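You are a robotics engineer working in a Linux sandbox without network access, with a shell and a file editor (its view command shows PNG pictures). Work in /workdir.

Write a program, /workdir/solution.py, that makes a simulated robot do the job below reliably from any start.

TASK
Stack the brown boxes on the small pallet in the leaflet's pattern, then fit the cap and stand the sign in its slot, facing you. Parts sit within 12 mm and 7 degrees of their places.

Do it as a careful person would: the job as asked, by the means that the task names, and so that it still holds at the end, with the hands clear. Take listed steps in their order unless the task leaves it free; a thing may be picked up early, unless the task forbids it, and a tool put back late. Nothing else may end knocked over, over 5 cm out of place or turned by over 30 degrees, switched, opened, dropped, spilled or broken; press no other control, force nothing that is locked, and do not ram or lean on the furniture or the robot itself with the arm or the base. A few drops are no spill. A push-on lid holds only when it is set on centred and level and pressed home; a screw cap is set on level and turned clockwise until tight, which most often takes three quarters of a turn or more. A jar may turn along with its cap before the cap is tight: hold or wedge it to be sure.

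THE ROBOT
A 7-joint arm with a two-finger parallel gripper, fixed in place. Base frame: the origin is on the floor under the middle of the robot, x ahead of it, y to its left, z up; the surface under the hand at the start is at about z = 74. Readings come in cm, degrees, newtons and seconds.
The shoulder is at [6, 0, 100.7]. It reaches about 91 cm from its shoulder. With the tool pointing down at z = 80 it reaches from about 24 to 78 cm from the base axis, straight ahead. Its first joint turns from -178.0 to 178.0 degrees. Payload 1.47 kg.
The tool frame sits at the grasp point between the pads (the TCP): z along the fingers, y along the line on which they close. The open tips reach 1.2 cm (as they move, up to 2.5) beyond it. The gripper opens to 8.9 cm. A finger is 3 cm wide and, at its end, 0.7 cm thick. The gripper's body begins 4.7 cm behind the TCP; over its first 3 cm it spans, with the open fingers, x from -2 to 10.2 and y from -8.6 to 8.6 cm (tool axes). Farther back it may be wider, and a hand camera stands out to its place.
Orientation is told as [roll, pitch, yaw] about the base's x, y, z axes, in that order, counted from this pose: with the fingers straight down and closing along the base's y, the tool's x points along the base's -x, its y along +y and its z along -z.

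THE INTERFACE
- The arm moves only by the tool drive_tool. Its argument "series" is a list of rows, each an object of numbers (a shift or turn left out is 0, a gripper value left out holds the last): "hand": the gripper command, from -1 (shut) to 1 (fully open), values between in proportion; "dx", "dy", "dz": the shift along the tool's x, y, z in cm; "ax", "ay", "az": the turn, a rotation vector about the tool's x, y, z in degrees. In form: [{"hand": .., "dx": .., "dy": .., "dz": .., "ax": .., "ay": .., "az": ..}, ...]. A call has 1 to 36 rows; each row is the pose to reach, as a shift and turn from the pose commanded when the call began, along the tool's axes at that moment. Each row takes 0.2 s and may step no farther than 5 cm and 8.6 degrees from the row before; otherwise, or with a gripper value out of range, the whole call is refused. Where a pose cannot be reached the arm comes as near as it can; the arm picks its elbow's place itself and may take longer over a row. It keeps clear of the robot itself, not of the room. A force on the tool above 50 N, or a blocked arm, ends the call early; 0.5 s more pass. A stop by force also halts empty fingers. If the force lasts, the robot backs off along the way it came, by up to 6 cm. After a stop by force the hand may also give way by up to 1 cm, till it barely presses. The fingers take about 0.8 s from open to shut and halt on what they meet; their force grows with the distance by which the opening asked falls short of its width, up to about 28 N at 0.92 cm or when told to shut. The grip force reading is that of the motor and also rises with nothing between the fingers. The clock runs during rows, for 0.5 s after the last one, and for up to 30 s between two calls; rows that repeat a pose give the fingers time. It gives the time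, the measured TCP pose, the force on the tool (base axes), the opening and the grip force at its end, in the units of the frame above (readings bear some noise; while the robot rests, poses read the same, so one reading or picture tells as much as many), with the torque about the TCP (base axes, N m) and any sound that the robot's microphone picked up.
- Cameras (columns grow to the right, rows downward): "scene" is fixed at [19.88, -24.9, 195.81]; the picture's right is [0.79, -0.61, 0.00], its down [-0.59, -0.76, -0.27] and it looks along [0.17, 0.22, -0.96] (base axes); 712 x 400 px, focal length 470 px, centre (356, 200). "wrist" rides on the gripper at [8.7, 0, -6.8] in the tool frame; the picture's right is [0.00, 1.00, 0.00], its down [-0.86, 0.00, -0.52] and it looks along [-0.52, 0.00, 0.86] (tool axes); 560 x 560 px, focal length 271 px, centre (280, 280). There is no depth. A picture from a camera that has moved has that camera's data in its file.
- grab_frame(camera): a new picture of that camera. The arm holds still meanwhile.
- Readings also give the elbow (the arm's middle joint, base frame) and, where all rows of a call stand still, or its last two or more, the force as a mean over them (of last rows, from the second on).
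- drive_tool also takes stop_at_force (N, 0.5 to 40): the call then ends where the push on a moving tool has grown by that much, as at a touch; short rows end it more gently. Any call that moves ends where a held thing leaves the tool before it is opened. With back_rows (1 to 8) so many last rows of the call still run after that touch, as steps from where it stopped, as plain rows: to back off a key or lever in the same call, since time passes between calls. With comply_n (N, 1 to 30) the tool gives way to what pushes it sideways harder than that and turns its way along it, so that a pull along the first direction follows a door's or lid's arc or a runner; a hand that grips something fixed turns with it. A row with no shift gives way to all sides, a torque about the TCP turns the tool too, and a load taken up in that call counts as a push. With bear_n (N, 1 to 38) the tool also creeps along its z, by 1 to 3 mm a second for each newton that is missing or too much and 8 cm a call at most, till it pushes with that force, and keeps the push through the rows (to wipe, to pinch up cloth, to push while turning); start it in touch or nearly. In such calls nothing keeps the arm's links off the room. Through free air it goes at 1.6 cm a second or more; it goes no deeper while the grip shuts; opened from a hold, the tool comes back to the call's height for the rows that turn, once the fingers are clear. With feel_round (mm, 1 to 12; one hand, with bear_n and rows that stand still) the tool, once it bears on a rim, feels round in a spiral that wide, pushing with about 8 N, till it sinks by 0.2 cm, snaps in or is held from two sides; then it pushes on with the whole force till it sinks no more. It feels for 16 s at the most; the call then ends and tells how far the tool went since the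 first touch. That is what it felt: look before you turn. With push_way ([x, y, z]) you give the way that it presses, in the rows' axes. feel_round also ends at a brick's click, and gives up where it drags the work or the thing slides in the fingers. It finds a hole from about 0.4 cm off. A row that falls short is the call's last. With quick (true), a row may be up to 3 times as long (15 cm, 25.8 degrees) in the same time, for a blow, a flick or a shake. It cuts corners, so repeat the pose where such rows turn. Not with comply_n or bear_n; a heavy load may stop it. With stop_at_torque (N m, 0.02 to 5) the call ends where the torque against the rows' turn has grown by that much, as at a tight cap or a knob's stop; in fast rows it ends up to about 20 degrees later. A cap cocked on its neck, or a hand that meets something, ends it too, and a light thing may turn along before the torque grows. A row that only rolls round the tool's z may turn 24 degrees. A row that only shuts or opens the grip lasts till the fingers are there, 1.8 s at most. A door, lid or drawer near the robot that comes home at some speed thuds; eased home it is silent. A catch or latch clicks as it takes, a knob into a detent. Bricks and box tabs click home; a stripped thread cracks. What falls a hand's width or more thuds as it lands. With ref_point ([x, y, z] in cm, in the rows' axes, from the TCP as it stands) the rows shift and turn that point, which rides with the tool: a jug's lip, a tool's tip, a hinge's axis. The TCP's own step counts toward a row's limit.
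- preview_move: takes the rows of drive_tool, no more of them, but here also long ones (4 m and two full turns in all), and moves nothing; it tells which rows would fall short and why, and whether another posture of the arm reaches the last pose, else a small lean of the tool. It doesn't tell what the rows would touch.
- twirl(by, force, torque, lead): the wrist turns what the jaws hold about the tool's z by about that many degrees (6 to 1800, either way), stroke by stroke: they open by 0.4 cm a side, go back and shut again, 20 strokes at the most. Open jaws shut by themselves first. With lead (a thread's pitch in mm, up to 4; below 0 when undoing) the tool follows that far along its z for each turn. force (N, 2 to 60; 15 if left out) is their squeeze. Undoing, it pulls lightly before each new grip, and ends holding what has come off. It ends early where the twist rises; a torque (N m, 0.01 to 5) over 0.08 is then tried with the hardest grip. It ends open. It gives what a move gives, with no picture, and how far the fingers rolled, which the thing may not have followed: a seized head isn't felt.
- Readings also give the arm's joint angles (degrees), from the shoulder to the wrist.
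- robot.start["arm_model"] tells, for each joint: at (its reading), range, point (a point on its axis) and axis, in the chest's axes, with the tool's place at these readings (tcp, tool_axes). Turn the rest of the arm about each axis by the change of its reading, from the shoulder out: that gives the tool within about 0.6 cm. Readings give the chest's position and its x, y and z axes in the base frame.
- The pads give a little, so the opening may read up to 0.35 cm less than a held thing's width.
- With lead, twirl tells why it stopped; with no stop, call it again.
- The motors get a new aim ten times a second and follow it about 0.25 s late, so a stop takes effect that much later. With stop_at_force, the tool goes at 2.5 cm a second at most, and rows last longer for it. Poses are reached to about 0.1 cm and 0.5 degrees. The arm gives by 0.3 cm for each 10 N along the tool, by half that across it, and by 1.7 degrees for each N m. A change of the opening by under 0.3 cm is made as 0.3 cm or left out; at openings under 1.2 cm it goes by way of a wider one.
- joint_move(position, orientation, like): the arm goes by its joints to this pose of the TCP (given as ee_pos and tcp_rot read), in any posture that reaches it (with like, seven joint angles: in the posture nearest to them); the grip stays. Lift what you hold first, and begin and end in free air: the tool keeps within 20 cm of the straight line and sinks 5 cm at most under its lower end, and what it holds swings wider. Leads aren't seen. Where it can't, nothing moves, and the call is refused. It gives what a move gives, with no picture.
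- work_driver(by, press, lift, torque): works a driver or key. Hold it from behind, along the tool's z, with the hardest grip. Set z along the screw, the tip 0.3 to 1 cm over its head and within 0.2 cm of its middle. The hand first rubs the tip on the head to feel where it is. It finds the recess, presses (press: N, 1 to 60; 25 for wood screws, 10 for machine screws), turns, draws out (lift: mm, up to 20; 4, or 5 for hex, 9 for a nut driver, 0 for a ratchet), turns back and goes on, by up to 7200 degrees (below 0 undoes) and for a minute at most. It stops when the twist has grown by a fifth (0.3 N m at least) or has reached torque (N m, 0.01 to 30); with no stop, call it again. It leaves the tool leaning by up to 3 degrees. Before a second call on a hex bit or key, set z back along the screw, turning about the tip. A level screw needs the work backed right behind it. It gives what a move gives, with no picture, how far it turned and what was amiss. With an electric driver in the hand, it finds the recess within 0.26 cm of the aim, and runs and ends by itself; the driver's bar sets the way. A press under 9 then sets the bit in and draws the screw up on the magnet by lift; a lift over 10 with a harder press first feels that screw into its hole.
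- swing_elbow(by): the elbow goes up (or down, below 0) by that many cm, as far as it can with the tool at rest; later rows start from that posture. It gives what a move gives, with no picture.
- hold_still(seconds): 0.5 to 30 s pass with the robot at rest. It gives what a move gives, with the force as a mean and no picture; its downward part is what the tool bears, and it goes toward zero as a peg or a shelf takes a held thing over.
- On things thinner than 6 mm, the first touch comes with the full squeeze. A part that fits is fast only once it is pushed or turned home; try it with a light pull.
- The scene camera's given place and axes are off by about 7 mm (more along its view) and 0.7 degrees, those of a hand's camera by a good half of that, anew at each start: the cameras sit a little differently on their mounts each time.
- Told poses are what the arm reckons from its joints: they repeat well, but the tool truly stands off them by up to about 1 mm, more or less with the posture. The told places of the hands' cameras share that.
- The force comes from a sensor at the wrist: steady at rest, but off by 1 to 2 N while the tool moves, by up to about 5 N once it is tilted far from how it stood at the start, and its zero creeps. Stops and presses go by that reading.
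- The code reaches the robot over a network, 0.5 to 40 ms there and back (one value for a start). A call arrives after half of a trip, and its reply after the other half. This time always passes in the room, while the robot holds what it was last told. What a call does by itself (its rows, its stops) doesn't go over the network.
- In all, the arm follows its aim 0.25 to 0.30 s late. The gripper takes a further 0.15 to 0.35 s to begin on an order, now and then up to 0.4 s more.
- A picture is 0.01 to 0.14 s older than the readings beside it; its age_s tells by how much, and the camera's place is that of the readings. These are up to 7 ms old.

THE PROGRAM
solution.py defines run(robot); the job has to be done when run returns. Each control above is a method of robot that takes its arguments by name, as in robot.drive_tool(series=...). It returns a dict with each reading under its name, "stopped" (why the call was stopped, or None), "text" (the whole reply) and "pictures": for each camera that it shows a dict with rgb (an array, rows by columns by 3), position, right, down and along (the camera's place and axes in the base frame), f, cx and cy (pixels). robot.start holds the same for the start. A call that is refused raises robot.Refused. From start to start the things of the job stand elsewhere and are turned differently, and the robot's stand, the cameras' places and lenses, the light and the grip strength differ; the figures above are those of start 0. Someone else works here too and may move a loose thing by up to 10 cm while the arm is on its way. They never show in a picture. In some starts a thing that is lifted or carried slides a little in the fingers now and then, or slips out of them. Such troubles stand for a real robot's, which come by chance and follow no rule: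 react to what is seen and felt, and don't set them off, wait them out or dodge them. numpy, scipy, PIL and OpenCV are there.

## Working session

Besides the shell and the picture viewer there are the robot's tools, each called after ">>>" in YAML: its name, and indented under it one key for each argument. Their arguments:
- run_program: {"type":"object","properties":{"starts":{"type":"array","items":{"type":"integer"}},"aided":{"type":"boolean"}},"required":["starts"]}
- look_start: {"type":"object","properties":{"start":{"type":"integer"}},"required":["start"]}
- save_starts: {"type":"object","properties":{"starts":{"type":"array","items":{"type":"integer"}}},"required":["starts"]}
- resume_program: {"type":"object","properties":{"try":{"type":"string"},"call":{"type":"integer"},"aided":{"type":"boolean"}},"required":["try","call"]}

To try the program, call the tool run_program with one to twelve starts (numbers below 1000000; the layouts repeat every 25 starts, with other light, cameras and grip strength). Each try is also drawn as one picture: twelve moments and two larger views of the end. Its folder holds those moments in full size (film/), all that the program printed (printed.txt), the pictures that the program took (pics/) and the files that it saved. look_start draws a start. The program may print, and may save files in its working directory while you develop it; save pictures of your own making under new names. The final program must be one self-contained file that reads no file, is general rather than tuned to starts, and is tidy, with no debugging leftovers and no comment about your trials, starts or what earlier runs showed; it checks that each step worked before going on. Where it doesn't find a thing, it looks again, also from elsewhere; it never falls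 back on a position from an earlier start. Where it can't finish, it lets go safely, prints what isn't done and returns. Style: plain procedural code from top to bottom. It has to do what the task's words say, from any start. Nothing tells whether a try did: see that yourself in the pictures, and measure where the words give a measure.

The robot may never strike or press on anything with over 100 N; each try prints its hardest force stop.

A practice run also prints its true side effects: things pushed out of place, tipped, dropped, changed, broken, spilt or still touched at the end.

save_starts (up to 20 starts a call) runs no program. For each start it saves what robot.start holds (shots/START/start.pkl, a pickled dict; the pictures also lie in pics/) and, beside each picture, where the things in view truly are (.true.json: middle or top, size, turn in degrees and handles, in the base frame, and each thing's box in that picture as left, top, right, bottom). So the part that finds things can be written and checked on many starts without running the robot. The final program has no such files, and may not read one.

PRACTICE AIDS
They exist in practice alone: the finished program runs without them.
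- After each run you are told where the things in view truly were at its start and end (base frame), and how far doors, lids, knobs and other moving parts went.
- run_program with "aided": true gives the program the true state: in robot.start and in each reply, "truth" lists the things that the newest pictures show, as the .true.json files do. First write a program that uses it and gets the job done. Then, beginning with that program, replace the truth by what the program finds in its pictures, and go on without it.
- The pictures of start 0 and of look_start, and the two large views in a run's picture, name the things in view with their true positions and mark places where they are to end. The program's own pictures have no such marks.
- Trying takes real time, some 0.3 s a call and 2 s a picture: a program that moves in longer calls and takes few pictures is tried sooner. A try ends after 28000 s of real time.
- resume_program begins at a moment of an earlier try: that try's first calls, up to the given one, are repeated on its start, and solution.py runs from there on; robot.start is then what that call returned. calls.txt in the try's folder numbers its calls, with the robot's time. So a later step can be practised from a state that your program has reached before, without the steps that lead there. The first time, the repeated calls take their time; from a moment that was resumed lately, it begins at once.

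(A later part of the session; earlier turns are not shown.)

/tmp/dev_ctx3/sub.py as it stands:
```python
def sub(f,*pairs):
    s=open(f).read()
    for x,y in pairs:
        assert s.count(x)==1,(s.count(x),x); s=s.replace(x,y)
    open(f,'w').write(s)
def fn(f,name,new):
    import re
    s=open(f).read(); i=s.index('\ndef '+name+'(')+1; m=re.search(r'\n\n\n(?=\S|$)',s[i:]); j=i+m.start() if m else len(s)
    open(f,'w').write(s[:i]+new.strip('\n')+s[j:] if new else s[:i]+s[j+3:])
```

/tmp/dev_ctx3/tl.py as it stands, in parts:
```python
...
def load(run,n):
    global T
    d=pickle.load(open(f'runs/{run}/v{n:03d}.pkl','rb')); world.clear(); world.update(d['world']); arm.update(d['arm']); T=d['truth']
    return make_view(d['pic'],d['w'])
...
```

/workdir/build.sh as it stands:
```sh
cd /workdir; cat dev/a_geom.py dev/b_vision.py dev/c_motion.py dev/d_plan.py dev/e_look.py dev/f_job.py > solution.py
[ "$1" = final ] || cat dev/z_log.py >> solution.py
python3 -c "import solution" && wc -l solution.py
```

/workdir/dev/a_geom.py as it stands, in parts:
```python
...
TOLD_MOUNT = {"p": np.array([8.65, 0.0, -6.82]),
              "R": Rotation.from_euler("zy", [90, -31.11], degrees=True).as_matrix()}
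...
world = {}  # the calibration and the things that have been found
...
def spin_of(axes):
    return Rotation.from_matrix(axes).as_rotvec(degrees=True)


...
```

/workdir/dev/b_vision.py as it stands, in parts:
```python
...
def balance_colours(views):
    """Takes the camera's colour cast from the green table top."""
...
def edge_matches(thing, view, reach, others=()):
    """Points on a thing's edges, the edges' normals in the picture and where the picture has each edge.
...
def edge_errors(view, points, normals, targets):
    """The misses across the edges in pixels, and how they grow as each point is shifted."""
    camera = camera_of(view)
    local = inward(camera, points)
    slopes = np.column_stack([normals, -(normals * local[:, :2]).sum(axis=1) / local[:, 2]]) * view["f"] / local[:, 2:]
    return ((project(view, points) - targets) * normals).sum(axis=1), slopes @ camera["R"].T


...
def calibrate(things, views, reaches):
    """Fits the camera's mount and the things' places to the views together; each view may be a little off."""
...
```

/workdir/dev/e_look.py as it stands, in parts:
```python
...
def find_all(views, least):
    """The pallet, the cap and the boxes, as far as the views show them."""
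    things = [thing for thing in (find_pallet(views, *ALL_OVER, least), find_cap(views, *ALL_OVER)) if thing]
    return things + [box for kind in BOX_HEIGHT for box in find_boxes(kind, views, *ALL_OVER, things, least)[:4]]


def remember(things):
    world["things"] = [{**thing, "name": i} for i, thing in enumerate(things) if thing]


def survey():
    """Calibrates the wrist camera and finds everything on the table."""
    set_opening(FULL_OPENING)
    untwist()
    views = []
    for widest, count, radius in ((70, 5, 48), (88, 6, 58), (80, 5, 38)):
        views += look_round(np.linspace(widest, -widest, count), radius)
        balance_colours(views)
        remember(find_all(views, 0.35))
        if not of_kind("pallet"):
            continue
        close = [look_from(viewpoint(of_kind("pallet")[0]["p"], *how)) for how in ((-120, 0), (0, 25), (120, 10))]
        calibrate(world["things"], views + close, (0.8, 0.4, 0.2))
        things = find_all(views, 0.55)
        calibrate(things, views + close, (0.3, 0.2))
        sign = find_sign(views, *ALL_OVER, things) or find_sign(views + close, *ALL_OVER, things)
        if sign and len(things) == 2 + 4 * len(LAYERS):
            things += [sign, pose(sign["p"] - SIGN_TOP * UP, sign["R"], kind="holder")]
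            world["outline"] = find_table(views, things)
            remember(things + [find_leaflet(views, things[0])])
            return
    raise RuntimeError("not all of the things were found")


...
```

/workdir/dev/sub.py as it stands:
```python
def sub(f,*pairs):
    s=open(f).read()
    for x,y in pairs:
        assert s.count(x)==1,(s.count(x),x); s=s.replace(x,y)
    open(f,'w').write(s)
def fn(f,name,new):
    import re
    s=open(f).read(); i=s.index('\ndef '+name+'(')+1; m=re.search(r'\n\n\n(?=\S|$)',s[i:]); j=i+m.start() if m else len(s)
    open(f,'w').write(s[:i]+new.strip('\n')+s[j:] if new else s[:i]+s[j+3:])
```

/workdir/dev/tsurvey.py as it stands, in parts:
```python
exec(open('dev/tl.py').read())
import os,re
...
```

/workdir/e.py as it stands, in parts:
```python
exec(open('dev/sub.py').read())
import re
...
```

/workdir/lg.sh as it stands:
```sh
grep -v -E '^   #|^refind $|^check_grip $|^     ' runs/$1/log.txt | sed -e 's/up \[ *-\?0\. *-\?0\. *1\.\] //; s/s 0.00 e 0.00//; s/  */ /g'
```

View /workdir/pics/m.png

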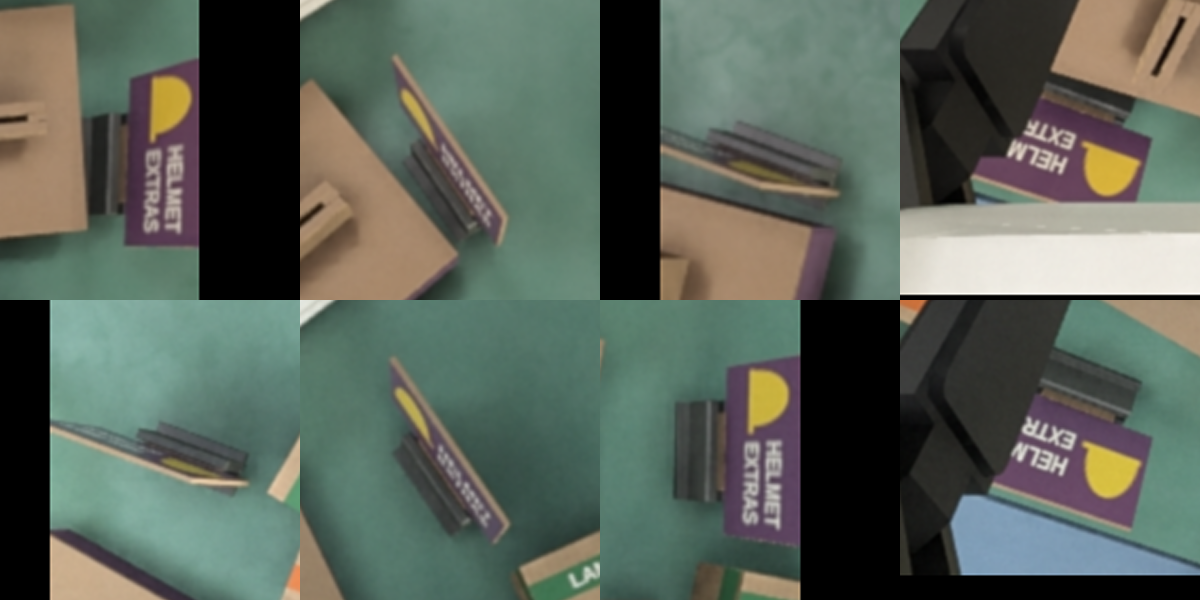

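```bash
cd /workdir && python3 - <<'E'
exec(open('dev/sub.py').read())
sub('dev/e_look.py',('((70, 5, 48), (88, 6, 58), (80, 5, 38))','((72, 7, 48), (88, 6, 58), (80, 5, 38))'))
E
sh build.sh
```

```text
1597 solution.py
```

>>> run_program:
  starts: [218,209,221,223,212,214,216,222,220,224]

```text
start 218: the program ran to its end; ended at 580 s after 314 calls; force stops 0; side effects: none; picture: runs/018_start218/film.png
truly, at the start (base frame, cm): bell box middle [40.1, 64.4, 76.6], turned 158.0 degrees; bell box middle [23.7, 60.9, 76.6], turned 29.0 degrees; bell box middle [73.5, -10.0, 76.6], turned 61.0 degrees; bell box middle [2.7, 58.6, 76.6], turned -88.0 degrees; lamp box middle [48.6, 56.6, 76.1], turned 32.0 degrees; lamp box middle [10.5, 50.6, 76.1], turned 45.0 degrees; lamp box middle [54.2, 11.7, 76.1], turned -75.0 degrees; lamp box middle [85.3, 0.4, 76.1], turned 9.0 degrees; pad box middle [27.7, 40.2, 75.6], turned -179.0 degrees; pad box middle [33.4, 53.0, 75.6], turned 48.0 degrees; pad box middle [13.7, 68.1, 75.6], turned 67.0 degrees; pad box middle [64.0, 0.9, 75.6], turned -60.0 degrees; pallet cap middle [69.1, 19.6, 76.3], turned -51.0 degrees; header sign middle [81.0, 9.6, 78.5], turned 45.0 degrees
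truly, at the end (base frame, cm): bell box middle [47.4, 29.5, 79.6], turned 135.0 degrees; bell box middle [43.7, 37.5, 79.6], turned -135.0 degrees; lamp box middle [43.8, 33.1, 84.3], turned -45.0 degrees; pallet cap middle [49.6, 35.4, 89.7], turned -45.0 degrees; header sign middle [49.6, 35.3, 94.0], turned -45.0 degrees; small pallet middle [49.5, 35.4, 75.5], turned -45.0 degrees
Done.
calls 314 pics 80 cpu 41

start 209: the program ran to its end; ended at 669 s after 351 calls; force stops 0; side effects: none; picture: runs/018_start209/film.png
truly, at the start (base frame, cm): bell box middle [37.3, 12.2, 76.6], turned -90.0 degrees; bell box middle [71.1, 42.5, 76.6], turned 143.0 degrees; bell box middle [44.8, -25.0, 76.6], turned 30.0 degrees; bell box middle [38.4, 56.2, 76.6], turned -48.0 degrees; lamp box middle [41.9, 41.6, 76.1], turned -44.0 degrees; lamp box middle [61.2, 59.6, 76.1], turned 35.0 degrees; lamp box middle [36.3, -8.1, 76.1], turned 51.0 degrees; lamp box middle [57.8, -46.9, 76.1], turned 2.0 degrees; pad box middle [42.6, 29.5, 75.6], turned -155.0 degrees; pad box middle [67.7, 29.9, 75.6], turned -23.0 degrees; pad box middle [56.8, 45.1, 75.6], turned -24.0 degrees; pad box middle [42.8, -45.1, 75.6], turned 78.0 degrees; pallet cap middle [62.1, -15.7, 76.3], turned 5.0 degrees; header sign middle [59.0, -35.5, 78.5], turned 0.0 degrees; small pallet middle [55.0, 5.0, 75.5], turned -90.0 degrees
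truly, at the end (base frame, cm): bell box middle [52.5, 10.6, 79.6], turned 180.0 degrees; bell box middle [49.4, 2.4, 79.6], turned 90.0 degrees; bell box middle [57.7, -0.6, 79.6], turned -180.0 degrees; lamp box middle [49.5, 7.7, 84.3], turned 90.0 degrees; pallet cap middle [55.2, 5.1, 89.7], turned 90.0 degrees; header sign middle [55.2, 5.1, 94.0], turned -90.0 degrees; small pallet middle [55.0, 5.0, 75.5], turned -90.0 degrees
Trouble: the lamp is not where it was
Done.
calls 351 pics 90 cpu 49

start 221: the program ran to its end; ended at 666 s after 344 calls; force stops 0; side effects: none; picture: runs/018_start221/film.png
truly, at the start (base frame, cm): bell box middle [56.3, 17.7, 76.6], turned -12.0 degrees; bell box middle [64.9, 39.5, 76.6], turned 5.0 degrees; bell box middle [44.6, -21.3, 76.6], turned 158.0 degrees; bell box middle [43.8, 46.9, 76.6], turned 114.0 degrees; lamp box middle [81.5, 8.7, 76.1], turned -120.0 degrees; lamp box middle [48.4, 34.9, 76.1], turned -9.0 degrees; lamp box middle [69.5, -14.0, 76.1], turned 5.0 degrees; lamp box middle [47.6, -53.7, 76.1], turned 13.0 degrees; pad box middle [44.5, 26.2, 75.6], turned 3.0 degrees; pad box middle [62.9, 29.3, 75.6], turned 26.0 degrees; pad box middle [57.4, 51.7, 75.6], turned 1.0 degrees; pad box middle [45.7, -32.1, 75.6], turned -170.0 degrees; pallet cap middle [66.7, -28.1, 76.3], turned -85.0 degrees; header sign middle [64.0, -40.5, 78.5], turned 0.0 degrees; small pallet middle [60.0, 0.0, 75.5], turned -90.0 degrees
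truly, at the end (base frame, cm): bell box middle [57.6, 5.6, 79.6], turned 0.0 degrees; bell box middle [54.6, -2.5, 79.6], turned -90.0 degrees; lamp box middle [57.6, -5.6, 84.3], turned 0.0 degrees; lamp box middle [54.5, 2.5, 84.3], turned -90.0 degrees; pallet cap middle [60.4, 0.0, 89.7], turned 90.0 degrees; header sign middle [60.4, 0.0, 94.0], turned -90.0 degrees; small pallet middle [60.0, 0.0, 75.5], turned -90.0 degrees
Trouble: the fingers met something beside the lamp
Trouble: the fingers met something beside the lamp
Trouble: the fingers met something beside the lamp
Done.
calls 344 pics 91 cpu 44

start 223: the program ran to its end; ended at 549 s after 286 calls; force stops 0; side effects: none; picture: runs/018_start223/film.png
truly, at the start (base frame, cm): bell box middle [38.0, 12.8, 76.6], turned 38.0 degrees; bell box middle [47.9, 39.3, 76.6], turned -35.0 degrees; bell box middle [41.9, -24.3, 76.6], turned 61.0 degrees; bell box middle [41.1, 53.7, 76.6], turned -19.0 degrees; lamp box middle [50.6, 26.0, 76.1], turned 164.0 degrees; lamp box middle [65.7, 49.0, 76.1], turned 37.0 degrees; lamp box middle [36.9, -4.3, 76.1], turned -61.0 degrees; lamp box middle [46.5, -45.6, 76.1], turned -101.0 degrees; pad box middle [37.1, 32.1, 75.6], turned 86.0 degrees; pad box middle [67.8, 29.4, 75.6], turned 140.0 degrees; pad box middle [52.6, 51.9, 75.6], turned -85.0 degrees; pad box middle [41.0, -34.7, 75.6], turned -1.0 degrees; pallet cap middle [60.4, -20.9, 76.3], turned 170.0 degrees; header sign middle [59.0, -40.5, 78.5], turned 0.0 degrees
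truly, at the end (base frame, cm): bell box middle [49.4, -2.6, 79.6], turned -90.0 degrees; bell box middle [52.5, 5.6, 79.6], turned 180.0 degrees; bell box middle [57.7, -5.6, 79.6], turned 0.0 degrees; lamp box middle [52.5, -5.6, 84.3], turned -180.0 degrees; lamp box middle [49.4, 2.7, 84.3], turned 90.0 degrees; lamp box middle [60.6, -2.6, 84.3], turned -90.0 degrees; pallet cap middle [55.1, 0.0, 89.7], turned -90.0 degrees; header sign middle [55.0, -0.1, 94.0], turned -90.0 degrees; small pallet middle [55.0, 0.0, 75.5], turned -90.0 degrees
Done.
calls 286 pics 74 cpu 37

start 212: the program ran to its end; ended at 1577 s after 682 calls; force stops 0; side effects: none; picture: runs/018_start212/film.png
truly, at the start (base frame, cm): bell box middle [35.1, 17.6, 76.6], turned -70.0 degrees; bell box middle [31.5, 50.4, 76.6], turned 57.0 degrees; bell box middle [58.2, -4.0, 76.6], turned 22.0 degrees; bell box middle [17.1, 42.8, 76.6], turned 67.0 degrees; lamp box middle [45.2, 39.1, 76.1], turned 16.0 degrees; lamp box middle [24.1, 59.9, 76.1], turned 118.0 degrees; lamp box middle [44.9, 5.5, 76.1], turned 140.0 degrees; lamp box middle [80.4, -12.9, 76.1], turned -146.0 degrees; pad box middle [24.2, 29.7, 75.6], turned 102.0 degrees; pad box middle [57.3, 50.0, 75.6], turned -119.0 degrees; pad box middle [13.9, 54.2, 75.6], turned -138.0 degrees; pad box middle [67.7, -12.1, 75.6], turned 49.0 degrees; pallet cap middle [73.7, 11.5, 76.3], turned -50.0 degrees; header sign middle [84.5, -1.0, 78.5], turned 45.0 degrees; small pallet middle [53.0, 24.8, 75.5], turned -45.0 degrees
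truly, at the end (base frame, cm): bell box middle [51.2, 18.6, 79.6], turned 135.0 degrees; bell box middle [59.1, 22.1, 79.6], turned 45.0 degrees; bell box middle [55.5, 30.1, 79.6], turned -46.0 degrees; bell box middle [47.5, 26.4, 79.6], turned 44.0 degrees; lamp box middle [55.4, 18.3, 84.3], turned 44.0 degrees; lamp box middle [59.1, 26.5, 84.3], turned -46.0 degrees; lamp box middle [47.5, 22.3, 84.3], turned 134.0 degrees; lamp box middle [51.4, 30.2, 84.3], turned -136.0 degrees; pad box middle [24.2, 29.7, 75.6], turned 102.0 degrees; pad box middle [57.3, 50.0, 75.6], turned -119.0 degrees; pad box middle [13.9, 54.2, 75.6], turned -138.0 degrees; pad box middle [67.7, -12.1, 75.6], turned 49.0 degrees; pallet cap middle [73.7, 11.5, 76.3], turned -50.0 degrees; header sign middle [84.5, -1.0, 78.5], turned 45.0 degrees; small pallet middle [53.1, 24.7, 75.5], turned -45.0 degrees; leaflet middle [94.0, 30.9, 87.3], turned -51.0 degrees
Trouble: the bell is not where it was
Trouble: the bell is not where it was
Trouble: the fingers met something beside the bell
Trouble: the bell was not found
Trouble: the bell is not where it was
Trouble: the bell is not where it was
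Trouble: the fingers met something beside the bell
Trouble: the bell is not where it was
Trouble: the fingers met something beside the bell
Trouble: the lamp is not where it was
Trouble: the lamp is not where it was
Trouble: the lamp is not where it was
Trouble: the lamp is not where it was
Trouble: the lamp is not where it was
Trouble: the lamp is not where it was
Not done: placing a lamp box, placing a pad box, placing a pad box, placing a pad box, placing a pad box, fitting the cap, standing the sign
calls 682 pics 219 cpu 419

start 214: the program ran to its end; ended at 599 s after 308 calls; force stops 0; side effects: none; picture: runs/018_start214/film.png
truly, at the start (base frame, cm): bell box middle [38.6, 10.5, 76.6], turned -87.0 degrees; bell box middle [56.0, 25.6, 76.6], turned -98.0 degrees; bell box middle [33.0, -43.7, 76.6], turned 4.0 degrees; bell box middle [33.3, 36.3, 76.6], turned -163.0 degrees; lamp box middle [50.5, 7.5, 76.1], turned -9.0 degrees; lamp box middle [30.8, 6.4, 76.1], turned -83.0 degrees; lamp box middle [60.2, -50.0, 76.1], turned -180.0 degrees; lamp box middle [33.3, -66.1, 76.1], turned -105.0 degrees; pad box middle [32.9, -18.1, 75.6], turned -44.0 degrees; pad box middle [40.0, 24.9, 75.6], turned -36.0 degrees; pad box middle [55.7, 38.3, 75.6], turned -178.0 degrees; pad box middle [47.1, -63.7, 75.6], turned 133.0 degrees; pallet cap middle [54.8, -35.9, 76.3], turned -87.0 degrees; header sign middle [54.0, -55.5, 78.5], turned 0.0 degrees; small pallet middle [50.0, -15.0, 75.5], turned -90.0 degrees
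truly, at the end (base frame, cm): bell box middle [44.4, -17.6, 79.6], turned 90.0 degrees; bell box middle [47.4, -9.3, 79.6], turned 180.0 degrees; lamp box middle [44.4, -12.4, 84.3], turned -90.0 degrees; pallet cap middle [50.2, -14.9, 89.7], turned -90.0 degrees; header sign middle [50.2, -14.9, 94.0], turned -90.0 degrees; small pallet middle [50.0, -15.0, 75.5], turned -90.0 degrees
Done.
calls 308 pics 78 cpu 44

start 216: the program ran to its end; ended at 538 s after 290 calls; force stops 0; side effects: none; picture: runs/018_start216/film.png
truly, at the start (base frame, cm): bell box middle [33.7, 33.3, 76.6], turned -6.0 degrees; bell box middle [49.5, 75.2, 76.6], turned -147.0 degrees; bell box middle [61.7, 11.1, 76.6], turned 31.0 degrees; bell box middle [18.6, 53.8, 76.6], turned 20.0 degrees; lamp box middle [52.7, 61.4, 76.1], turned 37.0 degrees; lamp box middle [28.5, 76.1, 76.1], turned -136.0 degrees; lamp box middle [49.4, 17.9, 76.1], turned -164.0 degrees; lamp box middle [77.4, -0.9, 76.1], turned -50.0 degrees; pad box middle [24.1, 44.6, 75.6], turned 64.0 degrees; pad box middle [39.3, 61.6, 75.6], turned -114.0 degrees; pad box middle [12.0, 67.5, 75.6], turned 11.0 degrees; pad box middle [69.2, 5.1, 75.6], turned 43.0 degrees; pallet cap middle [70.2, 26.5, 76.3], turned 49.0 degrees; header sign middle [84.5, 13.1, 78.5], turned 45.0 degrees
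truly, at the end (base frame, cm): bell box middle [51.0, 33.1, 79.6], turned -45.0 degrees; bell box middle [55.2, 44.8, 79.6], turned -45.0 degrees; bell box middle [47.3, 41.1, 79.6], turned 45.0 degrees; lamp box middle [50.9, 44.7, 84.3], turned -135.0 degrees; lamp box middle [47.3, 36.8, 84.3], turned 135.0 degrees; lamp box middle [55.2, 33.2, 84.3], turned 45.0 degrees; pad box middle [51.0, 33.0, 88.0], turned -45.0 degrees; pad box middle [47.3, 41.1, 88.0], turned 45.0 degrees; pallet cap middle [53.2, 38.9, 89.7], turned -45.0 degrees; header sign middle [53.2, 38.9, 94.0], turned -45.0 degrees; small pallet middle [53.0, 38.9, 75.5], turned -45.0 degrees
Done.
calls 290 pics 74 cpu 37

start 222: the program ran to its end; ended at 607 s after 318 calls; force stops 0; side effects: none; picture: runs/018_start222/film.png
truly, at the start (base frame, cm): bell box middle [36.7, 15.7, 76.6], turned 67.0 degrees; bell box middle [53.5, 29.5, 76.6], turned -76.0 degrees; bell box middle [38.8, -10.8, 76.6], turned 102.0 degrees; bell box middle [38.7, 51.2, 76.6], turned 101.0 degrees; lamp box middle [55.1, 15.3, 76.1], turned -5.0 degrees; lamp box middle [46.8, 40.6, 76.1], turned 0.0 degrees; lamp box middle [54.9, -49.5, 76.1], turned -108.0 degrees; lamp box middle [43.4, -48.7, 76.1], turned 11.0 degrees; pad box middle [62.8, 42.2, 75.6], turned -32.0 degrees; pad box middle [72.0, 21.4, 75.6], turned 23.0 degrees; pad box middle [45.3, 20.1, 75.6], turned 90.0 degrees; pad box middle [42.3, -31.5, 75.6], turned -26.0 degrees; pallet cap middle [59.3, -28.5, 76.3], turned -177.0 degrees; header sign middle [59.0, -40.5, 78.5], turned 0.0 degrees; small pallet middle [55.0, 0.0, 75.5], turned -90.0 degrees
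truly, at the end (base frame, cm): bell box middle [52.6, 5.6, 79.6], turned 0.0 degrees; bell box middle [49.4, -2.5, 79.6], turned -90.0 degrees; lamp box middle [49.5, 2.6, 84.3], turned 90.0 degrees; lamp box middle [52.5, -5.6, 84.3], turned 0.0 degrees; pallet cap middle [55.2, -0.1, 89.7], turned 90.0 degrees; header sign middle [55.2, 0.0, 94.0], turned -90.0 degrees; small pallet middle [55.0, 0.0, 75.5], turned -90.0 degrees
Trouble: the lamp is not where it was
Done.
calls 318 pics 84 cpu 39

start 220: the program ran to its end; ended at 562 s after 301 calls; force stops 0; side effects: none; picture: runs/018_start220/film.png
truly, at the start (base frame, cm): bell box middle [25.9, 33.7, 76.6], turned -81.0 degrees; bell box middle [23.1, 81.8, 76.6], turned -89.0 degrees; bell box middle [57.0, 11.2, 76.6], turned -22.0 degrees; bell box middle [4.3, 61.1, 76.6], turned -119.0 degrees; lamp box middle [40.2, 49.7, 76.1], turned 50.0 degrees; lamp box middle [12.8, 50.8, 76.1], turned -53.0 degrees; lamp box middle [44.2, 16.8, 76.1], turned -152.0 degrees; lamp box middle [74.2, -9.9, 76.1], turned 9.0 degrees; pad box middle [23.3, 46.8, 75.6], turned 45.0 degrees; pad box middle [42.4, 63.5, 75.6], turned 37.0 degrees; pad box middle [19.8, 60.6, 75.6], turned -176.0 degrees; pad box middle [65.4, -1.3, 75.6], turned -164.0 degrees; pallet cap middle [70.8, 19.5, 76.3], turned -47.0 degrees; header sign middle [81.0, 9.6, 78.5], turned 45.0 degrees; small pallet middle [49.5, 35.4, 75.5], turned -45.0 degrees
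truly, at the end (base frame, cm): bell box middle [47.4, 29.6, 79.6], turned 135.0 degrees; bell box middle [43.8, 37.5, 79.6], turned 45.0 degrees; pallet cap middle [49.5, 35.3, 89.7], turned -45.0 degrees; header sign middle [49.4, 35.3, 94.0], turned -45.0 degrees; small pallet middle [49.5, 35.4, 75.5], turned -45.0 degrees
Trouble: the fingers met something beside the bell
Done.
calls 301 pics 79 cpu 35

start 224: the program ran to its end; ended at 580 s after 302 calls; force stops 0; side effects: none; picture: runs/018_start224/film.png
truly, at the start (base frame, cm): bell box middle [42.2, 16.5, 76.6], turned -142.0 degrees; bell box middle [64.7, 34.1, 76.6], turned 26.0 degrees; bell box middle [39.7, -17.2, 76.6], turned 118.0 degrees; bell box middle [41.8, 45.3, 76.6], turned -52.0 degrees; lamp box middle [58.7, 17.3, 76.1], turned -5.0 degrees; lamp box middle [55.3, 52.4, 76.1], turned -24.0 degrees; lamp box middle [37.0, -3.0, 76.1], turned 70.0 degrees; lamp box middle [43.9, -45.4, 76.1], turned -145.0 degrees; pad box middle [40.0, 28.8, 75.6], turned -19.0 degrees; pad box middle [59.6, 24.9, 75.6], turned -4.0 degrees; pad box middle [57.5, 43.0, 75.6], turned -2.0 degrees; pad box middle [40.7, -35.5, 75.6], turned -3.0 degrees; pallet cap middle [62.7, -24.1, 76.3], turned 9.0 degrees; header sign middle [59.0, -40.5, 78.5], turned 0.0 degrees; small pallet middle [55.0, 0.0, 75.5], turned -90.0 degrees
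truly, at the end (base frame, cm): bell box middle [52.5, 5.6, 79.6], turned -180.0 degrees; bell box middle [57.7, -5.6, 79.6], turned 0.0 degrees; bell box middle [49.5, -2.4, 79.6], turned -90.0 degrees; pallet cap middle [55.0, 0.0, 89.7], turned -90.0 degrees; header sign middle [55.0, 0.0, 94.0], turned -90.0 degrees; small pallet middle [55.0, 0.0, 75.5], turned -90.0 degrees
Trouble: the cap is not where it was
Done.
calls 302 pics 80 cpu 45
```

```bash
cd /workdir && sed -n '/^survey/,/^pick_up/p' runs/018_start212/log.txt | sed 's/up \[0. 0. 1.\] //' | head -19;  sh lg.sh 018_start212 | cut -c1-170 | head -40; python3 dev/stats.py 018 | cut -c1-330
```

```text
survey -> mount [-0.24  0.2   0.52] 
     pallet0 [53.42 24.26 77.  ] -45.6 s 0.95 e 0.99
     cap1 [74.01 10.72 76.4 ] 129.2 s 0.85 e 0.99
     bell2 [32.16 50.15 76.6 ] 56.5 s 0.95 e 0.99
     bell3 [17.63 42.78 76.6 ] 66.4 s 0.94 e 0.98
     bell4 [35.32 17.3  76.6 ] 109.1 s 0.93 e 0.96
     bell5 [58.32 -4.64 76.6 ] 21.8 s 0.93 e 0.97
     lamp6 [24.8  59.87 76.1 ] 117.4 s 0.92 e 0.95
     lamp7 [45.8  38.67 76.1 ] 15.1 s 0.92 e 0.98
     lamp8 [ 80.48 -13.8   76.1 ] 33.3 s 0.91 e 0.95
     lamp9 [45.07  5.09 76.1 ] 139.2 s 0.90 e 0.95
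     pad10 [14.54 54.21 75.6 ] 41.6 s 0.96 e 1.00
     pad11 [24.59 29.53 75.6 ] 101.3 s 0.94 e 0.96
     pad12 [57.97 49.55 75.6 ] 60.8 s 0.93 e 0.97
     pad13 [ 67.7  -12.83  75.6 ] 48.0 s 0.92 e 0.94
     sign14 [84.7  -1.96 82.6 ] 44.3 s 0.95 e 0.96
     holder15 [84.7  -1.96 74.  ] 44.3 s 0.00 e 0.00
     leaflet16 [87.11 24.15 74.  ] -51.5 up [ 0.   -0.47  0.88] s 0.88 e 0.84
pick_up bell2 [32.16 50.15 76.6 ] 56.5 s 0.95 e 0.99 grip [0.   0.   1.26] [-5.95  0.   -0.    0.  ] open 7.0
untwist 
survey -> mount [-0.24 0.2 0.52] 
pick_up bell2 [32.16 50.15 76.6 ] 56.5 s 0.95 e 0.99 grip [0. 0. 1.26] [-5.95 0. -0. 0. ] open 7.0
refind -> True bell2 [32.1 50.15 76.6 ] 56.6 s 0.97 e 1.00 moved [-0.06 0. 0. ] miss 0.08 
refind -> True bell2 [32.05 50.14 76.6 ] 56.6 s 0.72 e 0.76 moved [-0.05 -0.01 0. ] miss 0.06 
set_down bell [59.2 22.08 79.6 ] 44.4 
check_grip -> [-0.02 0. 0.04] [0. 0.04 0. ] 
refind -> True bell2 [59.69 21.68 79.6 ] 43.7 s 0.95 e 1.00 moved [ 0.5 -0.4 0. ] miss 0.70 
pick_up bell2 [59.69 21.68 79.6 ] 43.7 s 0.95 e 1.00 grip [0. 0. 1.26] [21.74 0. -0. 0. ] open 7.0
refind -> True bell2 [59.69 21.67 79.6 ] 43.7 s 0.95 e 1.00 moved [-0. -0.01 0. ] miss 0.01 
refind -> True bell2 [59.62 21.72 79.6 ] 43.8 s 0.59 e 0.63 moved [-0.07 0.05 0. ] miss 0.10 
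set_down bell [59.2 22.08 79.6 ] 44.4 
check_grip -> [-0.01 0. 0.06] [-0. 0.04 0. ] 
refind -> True bell2 [59.64 21.68 79.6 ] 43.7 s 0.95 e 1.00 moved [ 0.44 -0.39 0. ] miss 0.66 
pick_up bell2 [59.64 21.68 79.6 ] 43.7 s 0.95 e 1.00 grip [0. 0. 1.26] [21.71 0. -0. 0. ] open 7.0
refind -> True bell2 [59.64 21.67 79.6 ] 43.7 s 0.95 e 1.00 moved [-0. -0.01 0. ] miss 0.02 
refind -> True bell2 [59.58 21.74 79.6 ] 43.8 s 0.62 e 0.68 moved [-0.06 0.07 0. ] miss 0.09 
set_down bell [59.2 22.08 79.6 ] 44.4 
check_grip -> [-0.09 0. 0.07] [-0. 0.07 -0. ] 
refind -> True bell2 [59.67 21.69 79.6 ] 43.8 s 0.95 e 1.00 moved [ 0.48 -0.39 0. ] miss 0.67 
pick_up bell5 [58.32 -4.64 76.6 ] 21.8 s 0.93 e 0.97 grip [0. 0. 1.26] [26.9 0. -0. 0. ] open 7.0
refind -> True bell5 [58.57 -4.47 76.6 ] 21.9 s 0.95 e 0.99 moved [0.25 0.17 0. ] miss 0.30 
refind -> True bell5 [58.51 -4.41 76.6 ] 21.8 s 0.66 e 0.69 moved [-0.05 0.06 0. ] miss 0.09 
set_down bell [55.61 30.04 79.6 ] -45.6 
check_grip -> [-0.01 0. -0. ] [ 0. 0.05 -0. ] 
refind -> True bell5 [55.2 29.54 79.6 ] -46.9 s 0.97 e 1.00 moved [-0.4 -0.49 0. ] miss 0.76 
pick_up bell5 [55.2 29.54 79.6 ] -46.9 s 0.97 e 1.00 grip [0. 0. 1.26] [-77.84 0. -0. 0. ] open 7.0
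refind -> True bell5 [55.22 29.56 79.6 ] -46.9 s 0.97 e 1.00 moved [0.01 0.02 0. ] miss 0.03 
refind -> True bell5 [55.27 29.61 79.6 ] -46.8 s 0.75 e 0.80 moved [0.05 0.05 0. ] miss 0.07 
set_down bell [55.61 30.04 79.6 ] -45.6 
check_grip -> [-0.04 0. -0. ] [0. 0.01 0. ] 
refind -> True bell5 [55.21 29.59 79.6 ] -46.4 s 0.97 e 1.00 moved [-0.39 -0.45 0. ] miss 0.67 
pick_up bell5 [55.21 29.59 79.6 ] -46.4 s 0.97 e 1.00 grip [0. 0. 1.26] [-77.38 0. -0. 0. ] open 7.0
refind -> True bell5 [55.18 29.61 79.6 ] -46.3 s 0.97 e 1.00 moved [-0.03 0.02 0. ] miss 0.04 
refind -> True bell5 [55.2 29.67 79.6 ] -46.3 s 0.72 e 0.75 moved [0.02 0.06 0. ] miss 0.06 
set_down bell [55.61 30.04 79.6 ] -45.6 
check_grip -> [0.01 0. 0.01] [0. 0.05 0. ] 
refind -> True bell5 [55.24 29.59 79.6 ] -46.2 s 0.97 e 1.00 moved [-0.36 -0.44 0. ] miss 0.64 
pick_up bell3 [17.63 42.78 76.6 ] 66.4 s 0.94 e 0.98 grip [0. 0. 1.26] [-8.39 0. -0. 0. ] open 7.0
refind -> True bell3 [17.71 42.69 76.6 ] 66.4 s 0.96 e 1.00 moved [ 0.08 -0.09 0. ] miss 0.13 
018_start209 picks 17 ins 1 el 106 j7 150 F 5 slide bell4 [-0.05  0.68] -0.1   slide bell2 [-0.05  0.47] -0.0   slide bell3 [-0.04  0.54] -0.1   miss pad13 0.56 !the lamp is not where it was found lamp7 [9.89 0.95] z76.1 up [0. 0. 1.]
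018_start212 picks 33 ins 0 el 104 j7 144 F 4 miss bell2 0.70 miss bell2 0.66 miss bell2 0.67 miss bell5 0.76 miss bell5 0.67 miss bell5 0.64 miss bell3 0.65 !the bell is not where it was miss bell3 0.58
018_start214 picks 14 ins 1 el 104 j7 148 F 4 slide pad13 [-0.08  0.38] 0.0   slide pad10 [-0.15  0.38] 0.1  
018_start216 picks 14 ins 1 el 102 j7 156 F 3
018_start218 picks 15 ins 1 el 106 j7 133 F 5
018_start220 picks 15 ins 1 el 107 j7 131 F 2 !the fingers met something beside the bell found bell4 [ 4.2  -4.75] z76.6 up [0. 0. 1.]
018_start221 picks 17 ins 1 el 107 j7 154 F 6 !the fingers met something beside the lamp found lamp8 [0.04 0.  ] z76.1 up [0. 0. 1.] found lamp8 [0.1  0.03] z76.1 up [0. 0. 1.] found lamp8 [0.09 0.  ] z76.1 up [0. 0. 1.] slide pad10 [-0.14  0.3 ] -0.1  
018_start222 picks 16 ins 1 el 107 j7 139 F 3 !the lamp is not where it was found lamp7 [-1.42  8.81] z76.1 up [0. 0. 1.]
018_start223 picks 14 ins 1 el 107 j7 138 F 2
018_start224 picks 15 ins 1 el 105 j7 150 F 2 slide lamp6 [-0.04  0.66] 0.1   slide pad13 [-0.18  0.37] 0.1   !the cap is not where it was found cap1 [-8.25  2.3 ] z76.4 up [0. 0. 1.]
scores [0.46 0.55 0.58 0.86]
```

View /workdir/runs/018_start212/film.png

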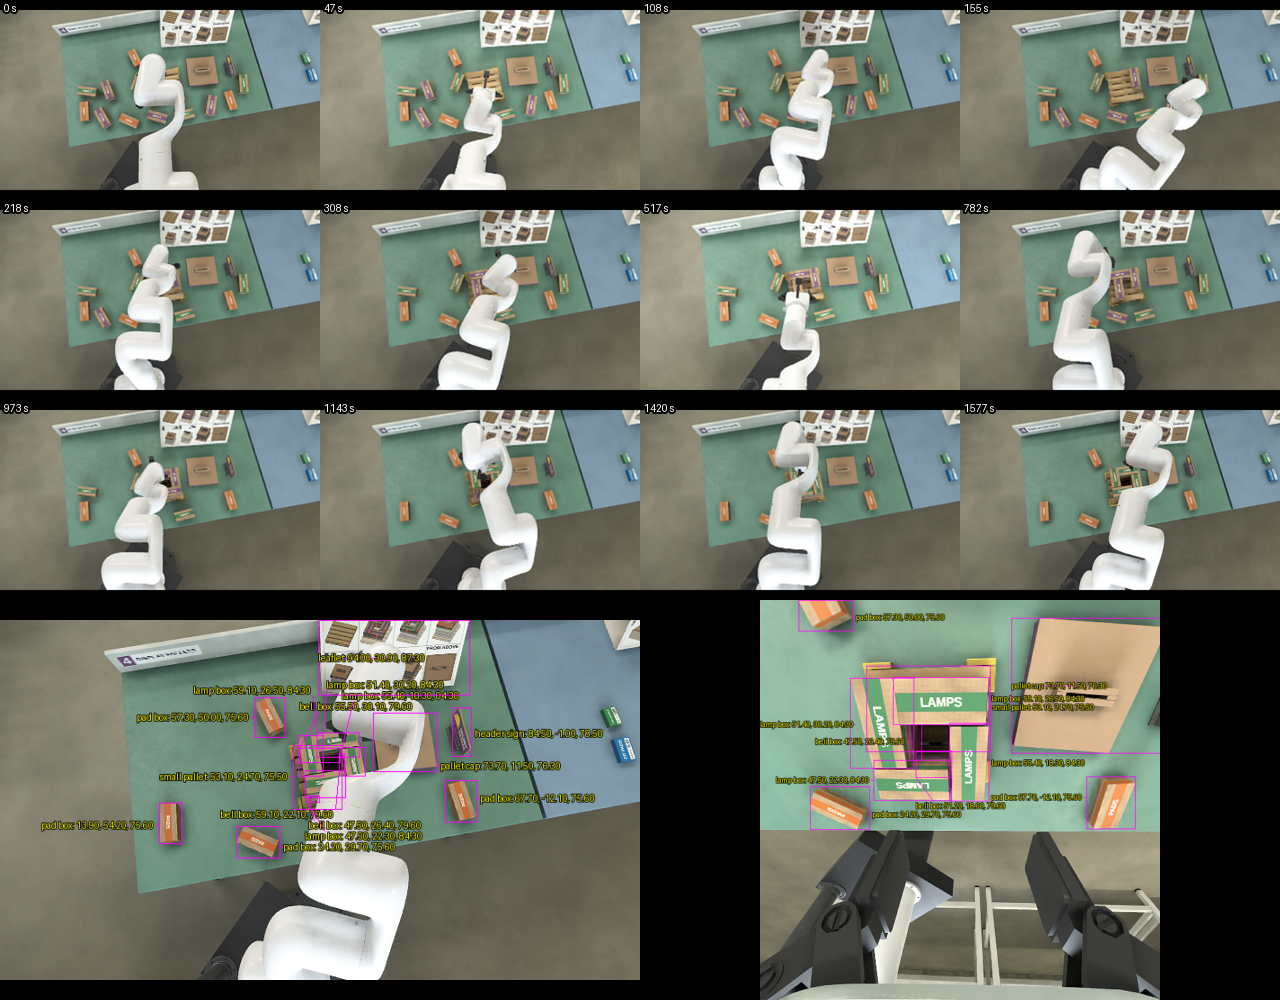

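```bash
cd /workdir && cat > t.py <<'E'
exec(open('dev/tl.py').read())
r='018_start212'
vs=[load(r,n) for n in range(1,11)]
world.clear(); world.update(mount=dict(TOLD_MOUNT),things=[])
views,close=vs[:7],vs[7:]
balance_colours(views); remember(find_all(views,0.35))
def rep(th):
    print(world['mount']['p']-TOLD_MOUNT['p'],spin_of(world['mount']['R']@TOLD_MOUNT['R'].T),th[0]['p'],len(th),end=' ')
    o=[]
    for v in vs:
        E=[];n=0
        for i,t in enumerate(th):
            P,N,Tg,k=edge_matches(t,v,0.3,th[:i]+th[i+1:]); n+=k
            if len(P): E+=list(abs(edge_errors(v,P,N,Tg)[0]))
        o.append((np.array(E)<1).sum()/max(n,1))
    print(np.array(o))
th=world['things']; rep(th)
print([(t['kind'],round(t['score'],2)) for t in th])
for re in (0.8,0.4,0.2,0.8,0.8,0.8,0.8,0.8,.8,.4,.2):
    calibrate(th,vs,(re,)); rep(th)
E
python3 t.py; grep -h '^survey' runs/018*/log.txt
```

```text
[0. 0. 0.] [0. 0. 0.] [53.65 24.15 77.  ] 14 [0.44 0.69 0.67 0.7  0.52 0.4  0.29 0.06 0.24 0.07]
[('pallet', 0.71), ('cap', 0.58), ('bell', 0.95), ('bell', 0.92), ('bell', 0.91), ('bell', 0.73), ('lamp', 0.94), ('lamp', 0.87), ('lamp', 0.84), ('lamp', 0.67), ('pad', 0.96), ('pad', 0.92), ('pad', 0.69), ('pad', 0.66)]
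[-0.11  0.08  0.37] [ 0.22 -0.17  0.42] [53.54 24.26 77.  ] 14 [0.9  0.92 0.94 0.94 0.92 0.95 1.   0.06 0.62 0.03]
[-0.13  0.28  0.47] [ 0.4  -0.18  0.53] [53.56 24.25 77.  ] 14 [0.92 0.96 0.96 0.95 0.93 0.96 1.   0.04 0.85 0.04]
[-0.12  0.26  0.5 ] [ 0.41 -0.23  0.51] [53.54 24.26 77.  ] 14 [0.92 0.96 0.96 0.95 0.93 0.96 1.   0.02 0.88 0.04]
[-0.27 -0.05  0.44] [ 0.46 -0.11  0.26] [53.37 24.43 77.  ] 14 [0.93 0.97 0.96 0.94 0.91 0.96 1.   0.11 0.89 0.08]
[-0.34 -0.34  0.51] [ 0.73 -0.2  -0.06] [53.11 24.73 77.  ] 14 [0.93 0.97 0.96 0.94 0.93 0.95 1.   0.86 0.95 0.77]
[-0.35 -0.34  0.51] [ 0.79 -0.19 -0.09] [53.08 24.76 77.  ] 14 [0.93 0.97 0.96 0.94 0.93 0.95 1.   0.96 0.96 0.95]
[-0.35 -0.34  0.51] [ 0.79 -0.19 -0.09] [53.08 24.76 77.  ] 14 [0.93 0.97 0.96 0.94 0.93 0.95 1.   0.96 0.96 0.95]
[-0.35 -0.34  0.51] [ 0.79 -0.19 -0.09] [53.08 24.76 77.  ] 14 [0.93 0.97 0.96 0.94 0.93 0.95 1.   0.96 0.96 0.95]
[-0.35 -0.34  0.51] [ 0.79 -0.19 -0.09] [53.08 24.76 77.  ] 14 [0.93 0.97 0.96 0.94 0.93 0.95 1.   0.96 0.96 0.95]
[-0.36 -0.34  0.52] [ 0.79 -0.19 -0.09] [53.08 24.76 77.  ] 14 [0.93 0.97 0.96 0.94 0.93 0.95 1.   0.96 0.96 0.95]
[-0.36 -0.34  0.52] [ 0.79 -0.19 -0.09] [53.08 24.76 77.  ] 14 [0.92 0.97 0.96 0.94 0.93 0.95 1.   0.96 0.96 0.95]
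survey -> mount [-0.16 -0.15 -0.06] 
survey -> mount [-0.24  0.2   0.52] 
survey -> mount [-0.3  -0.07 -0.09] 
survey -> mount [ 0.23  0.08 -0.19] 
survey -> mount [ 0.05  0.13 -0.54] 
survey -> mount [-0.27  0.35 -0.25] 
survey -> mount [ 0.09  0.1  -0.75] 
survey -> mount [-0.52  0.18  0.04] 
survey -> mount [ 0.08 -0.2   0.36] 
survey -> mount [ 0.57 -0.08 -0.13] 
```

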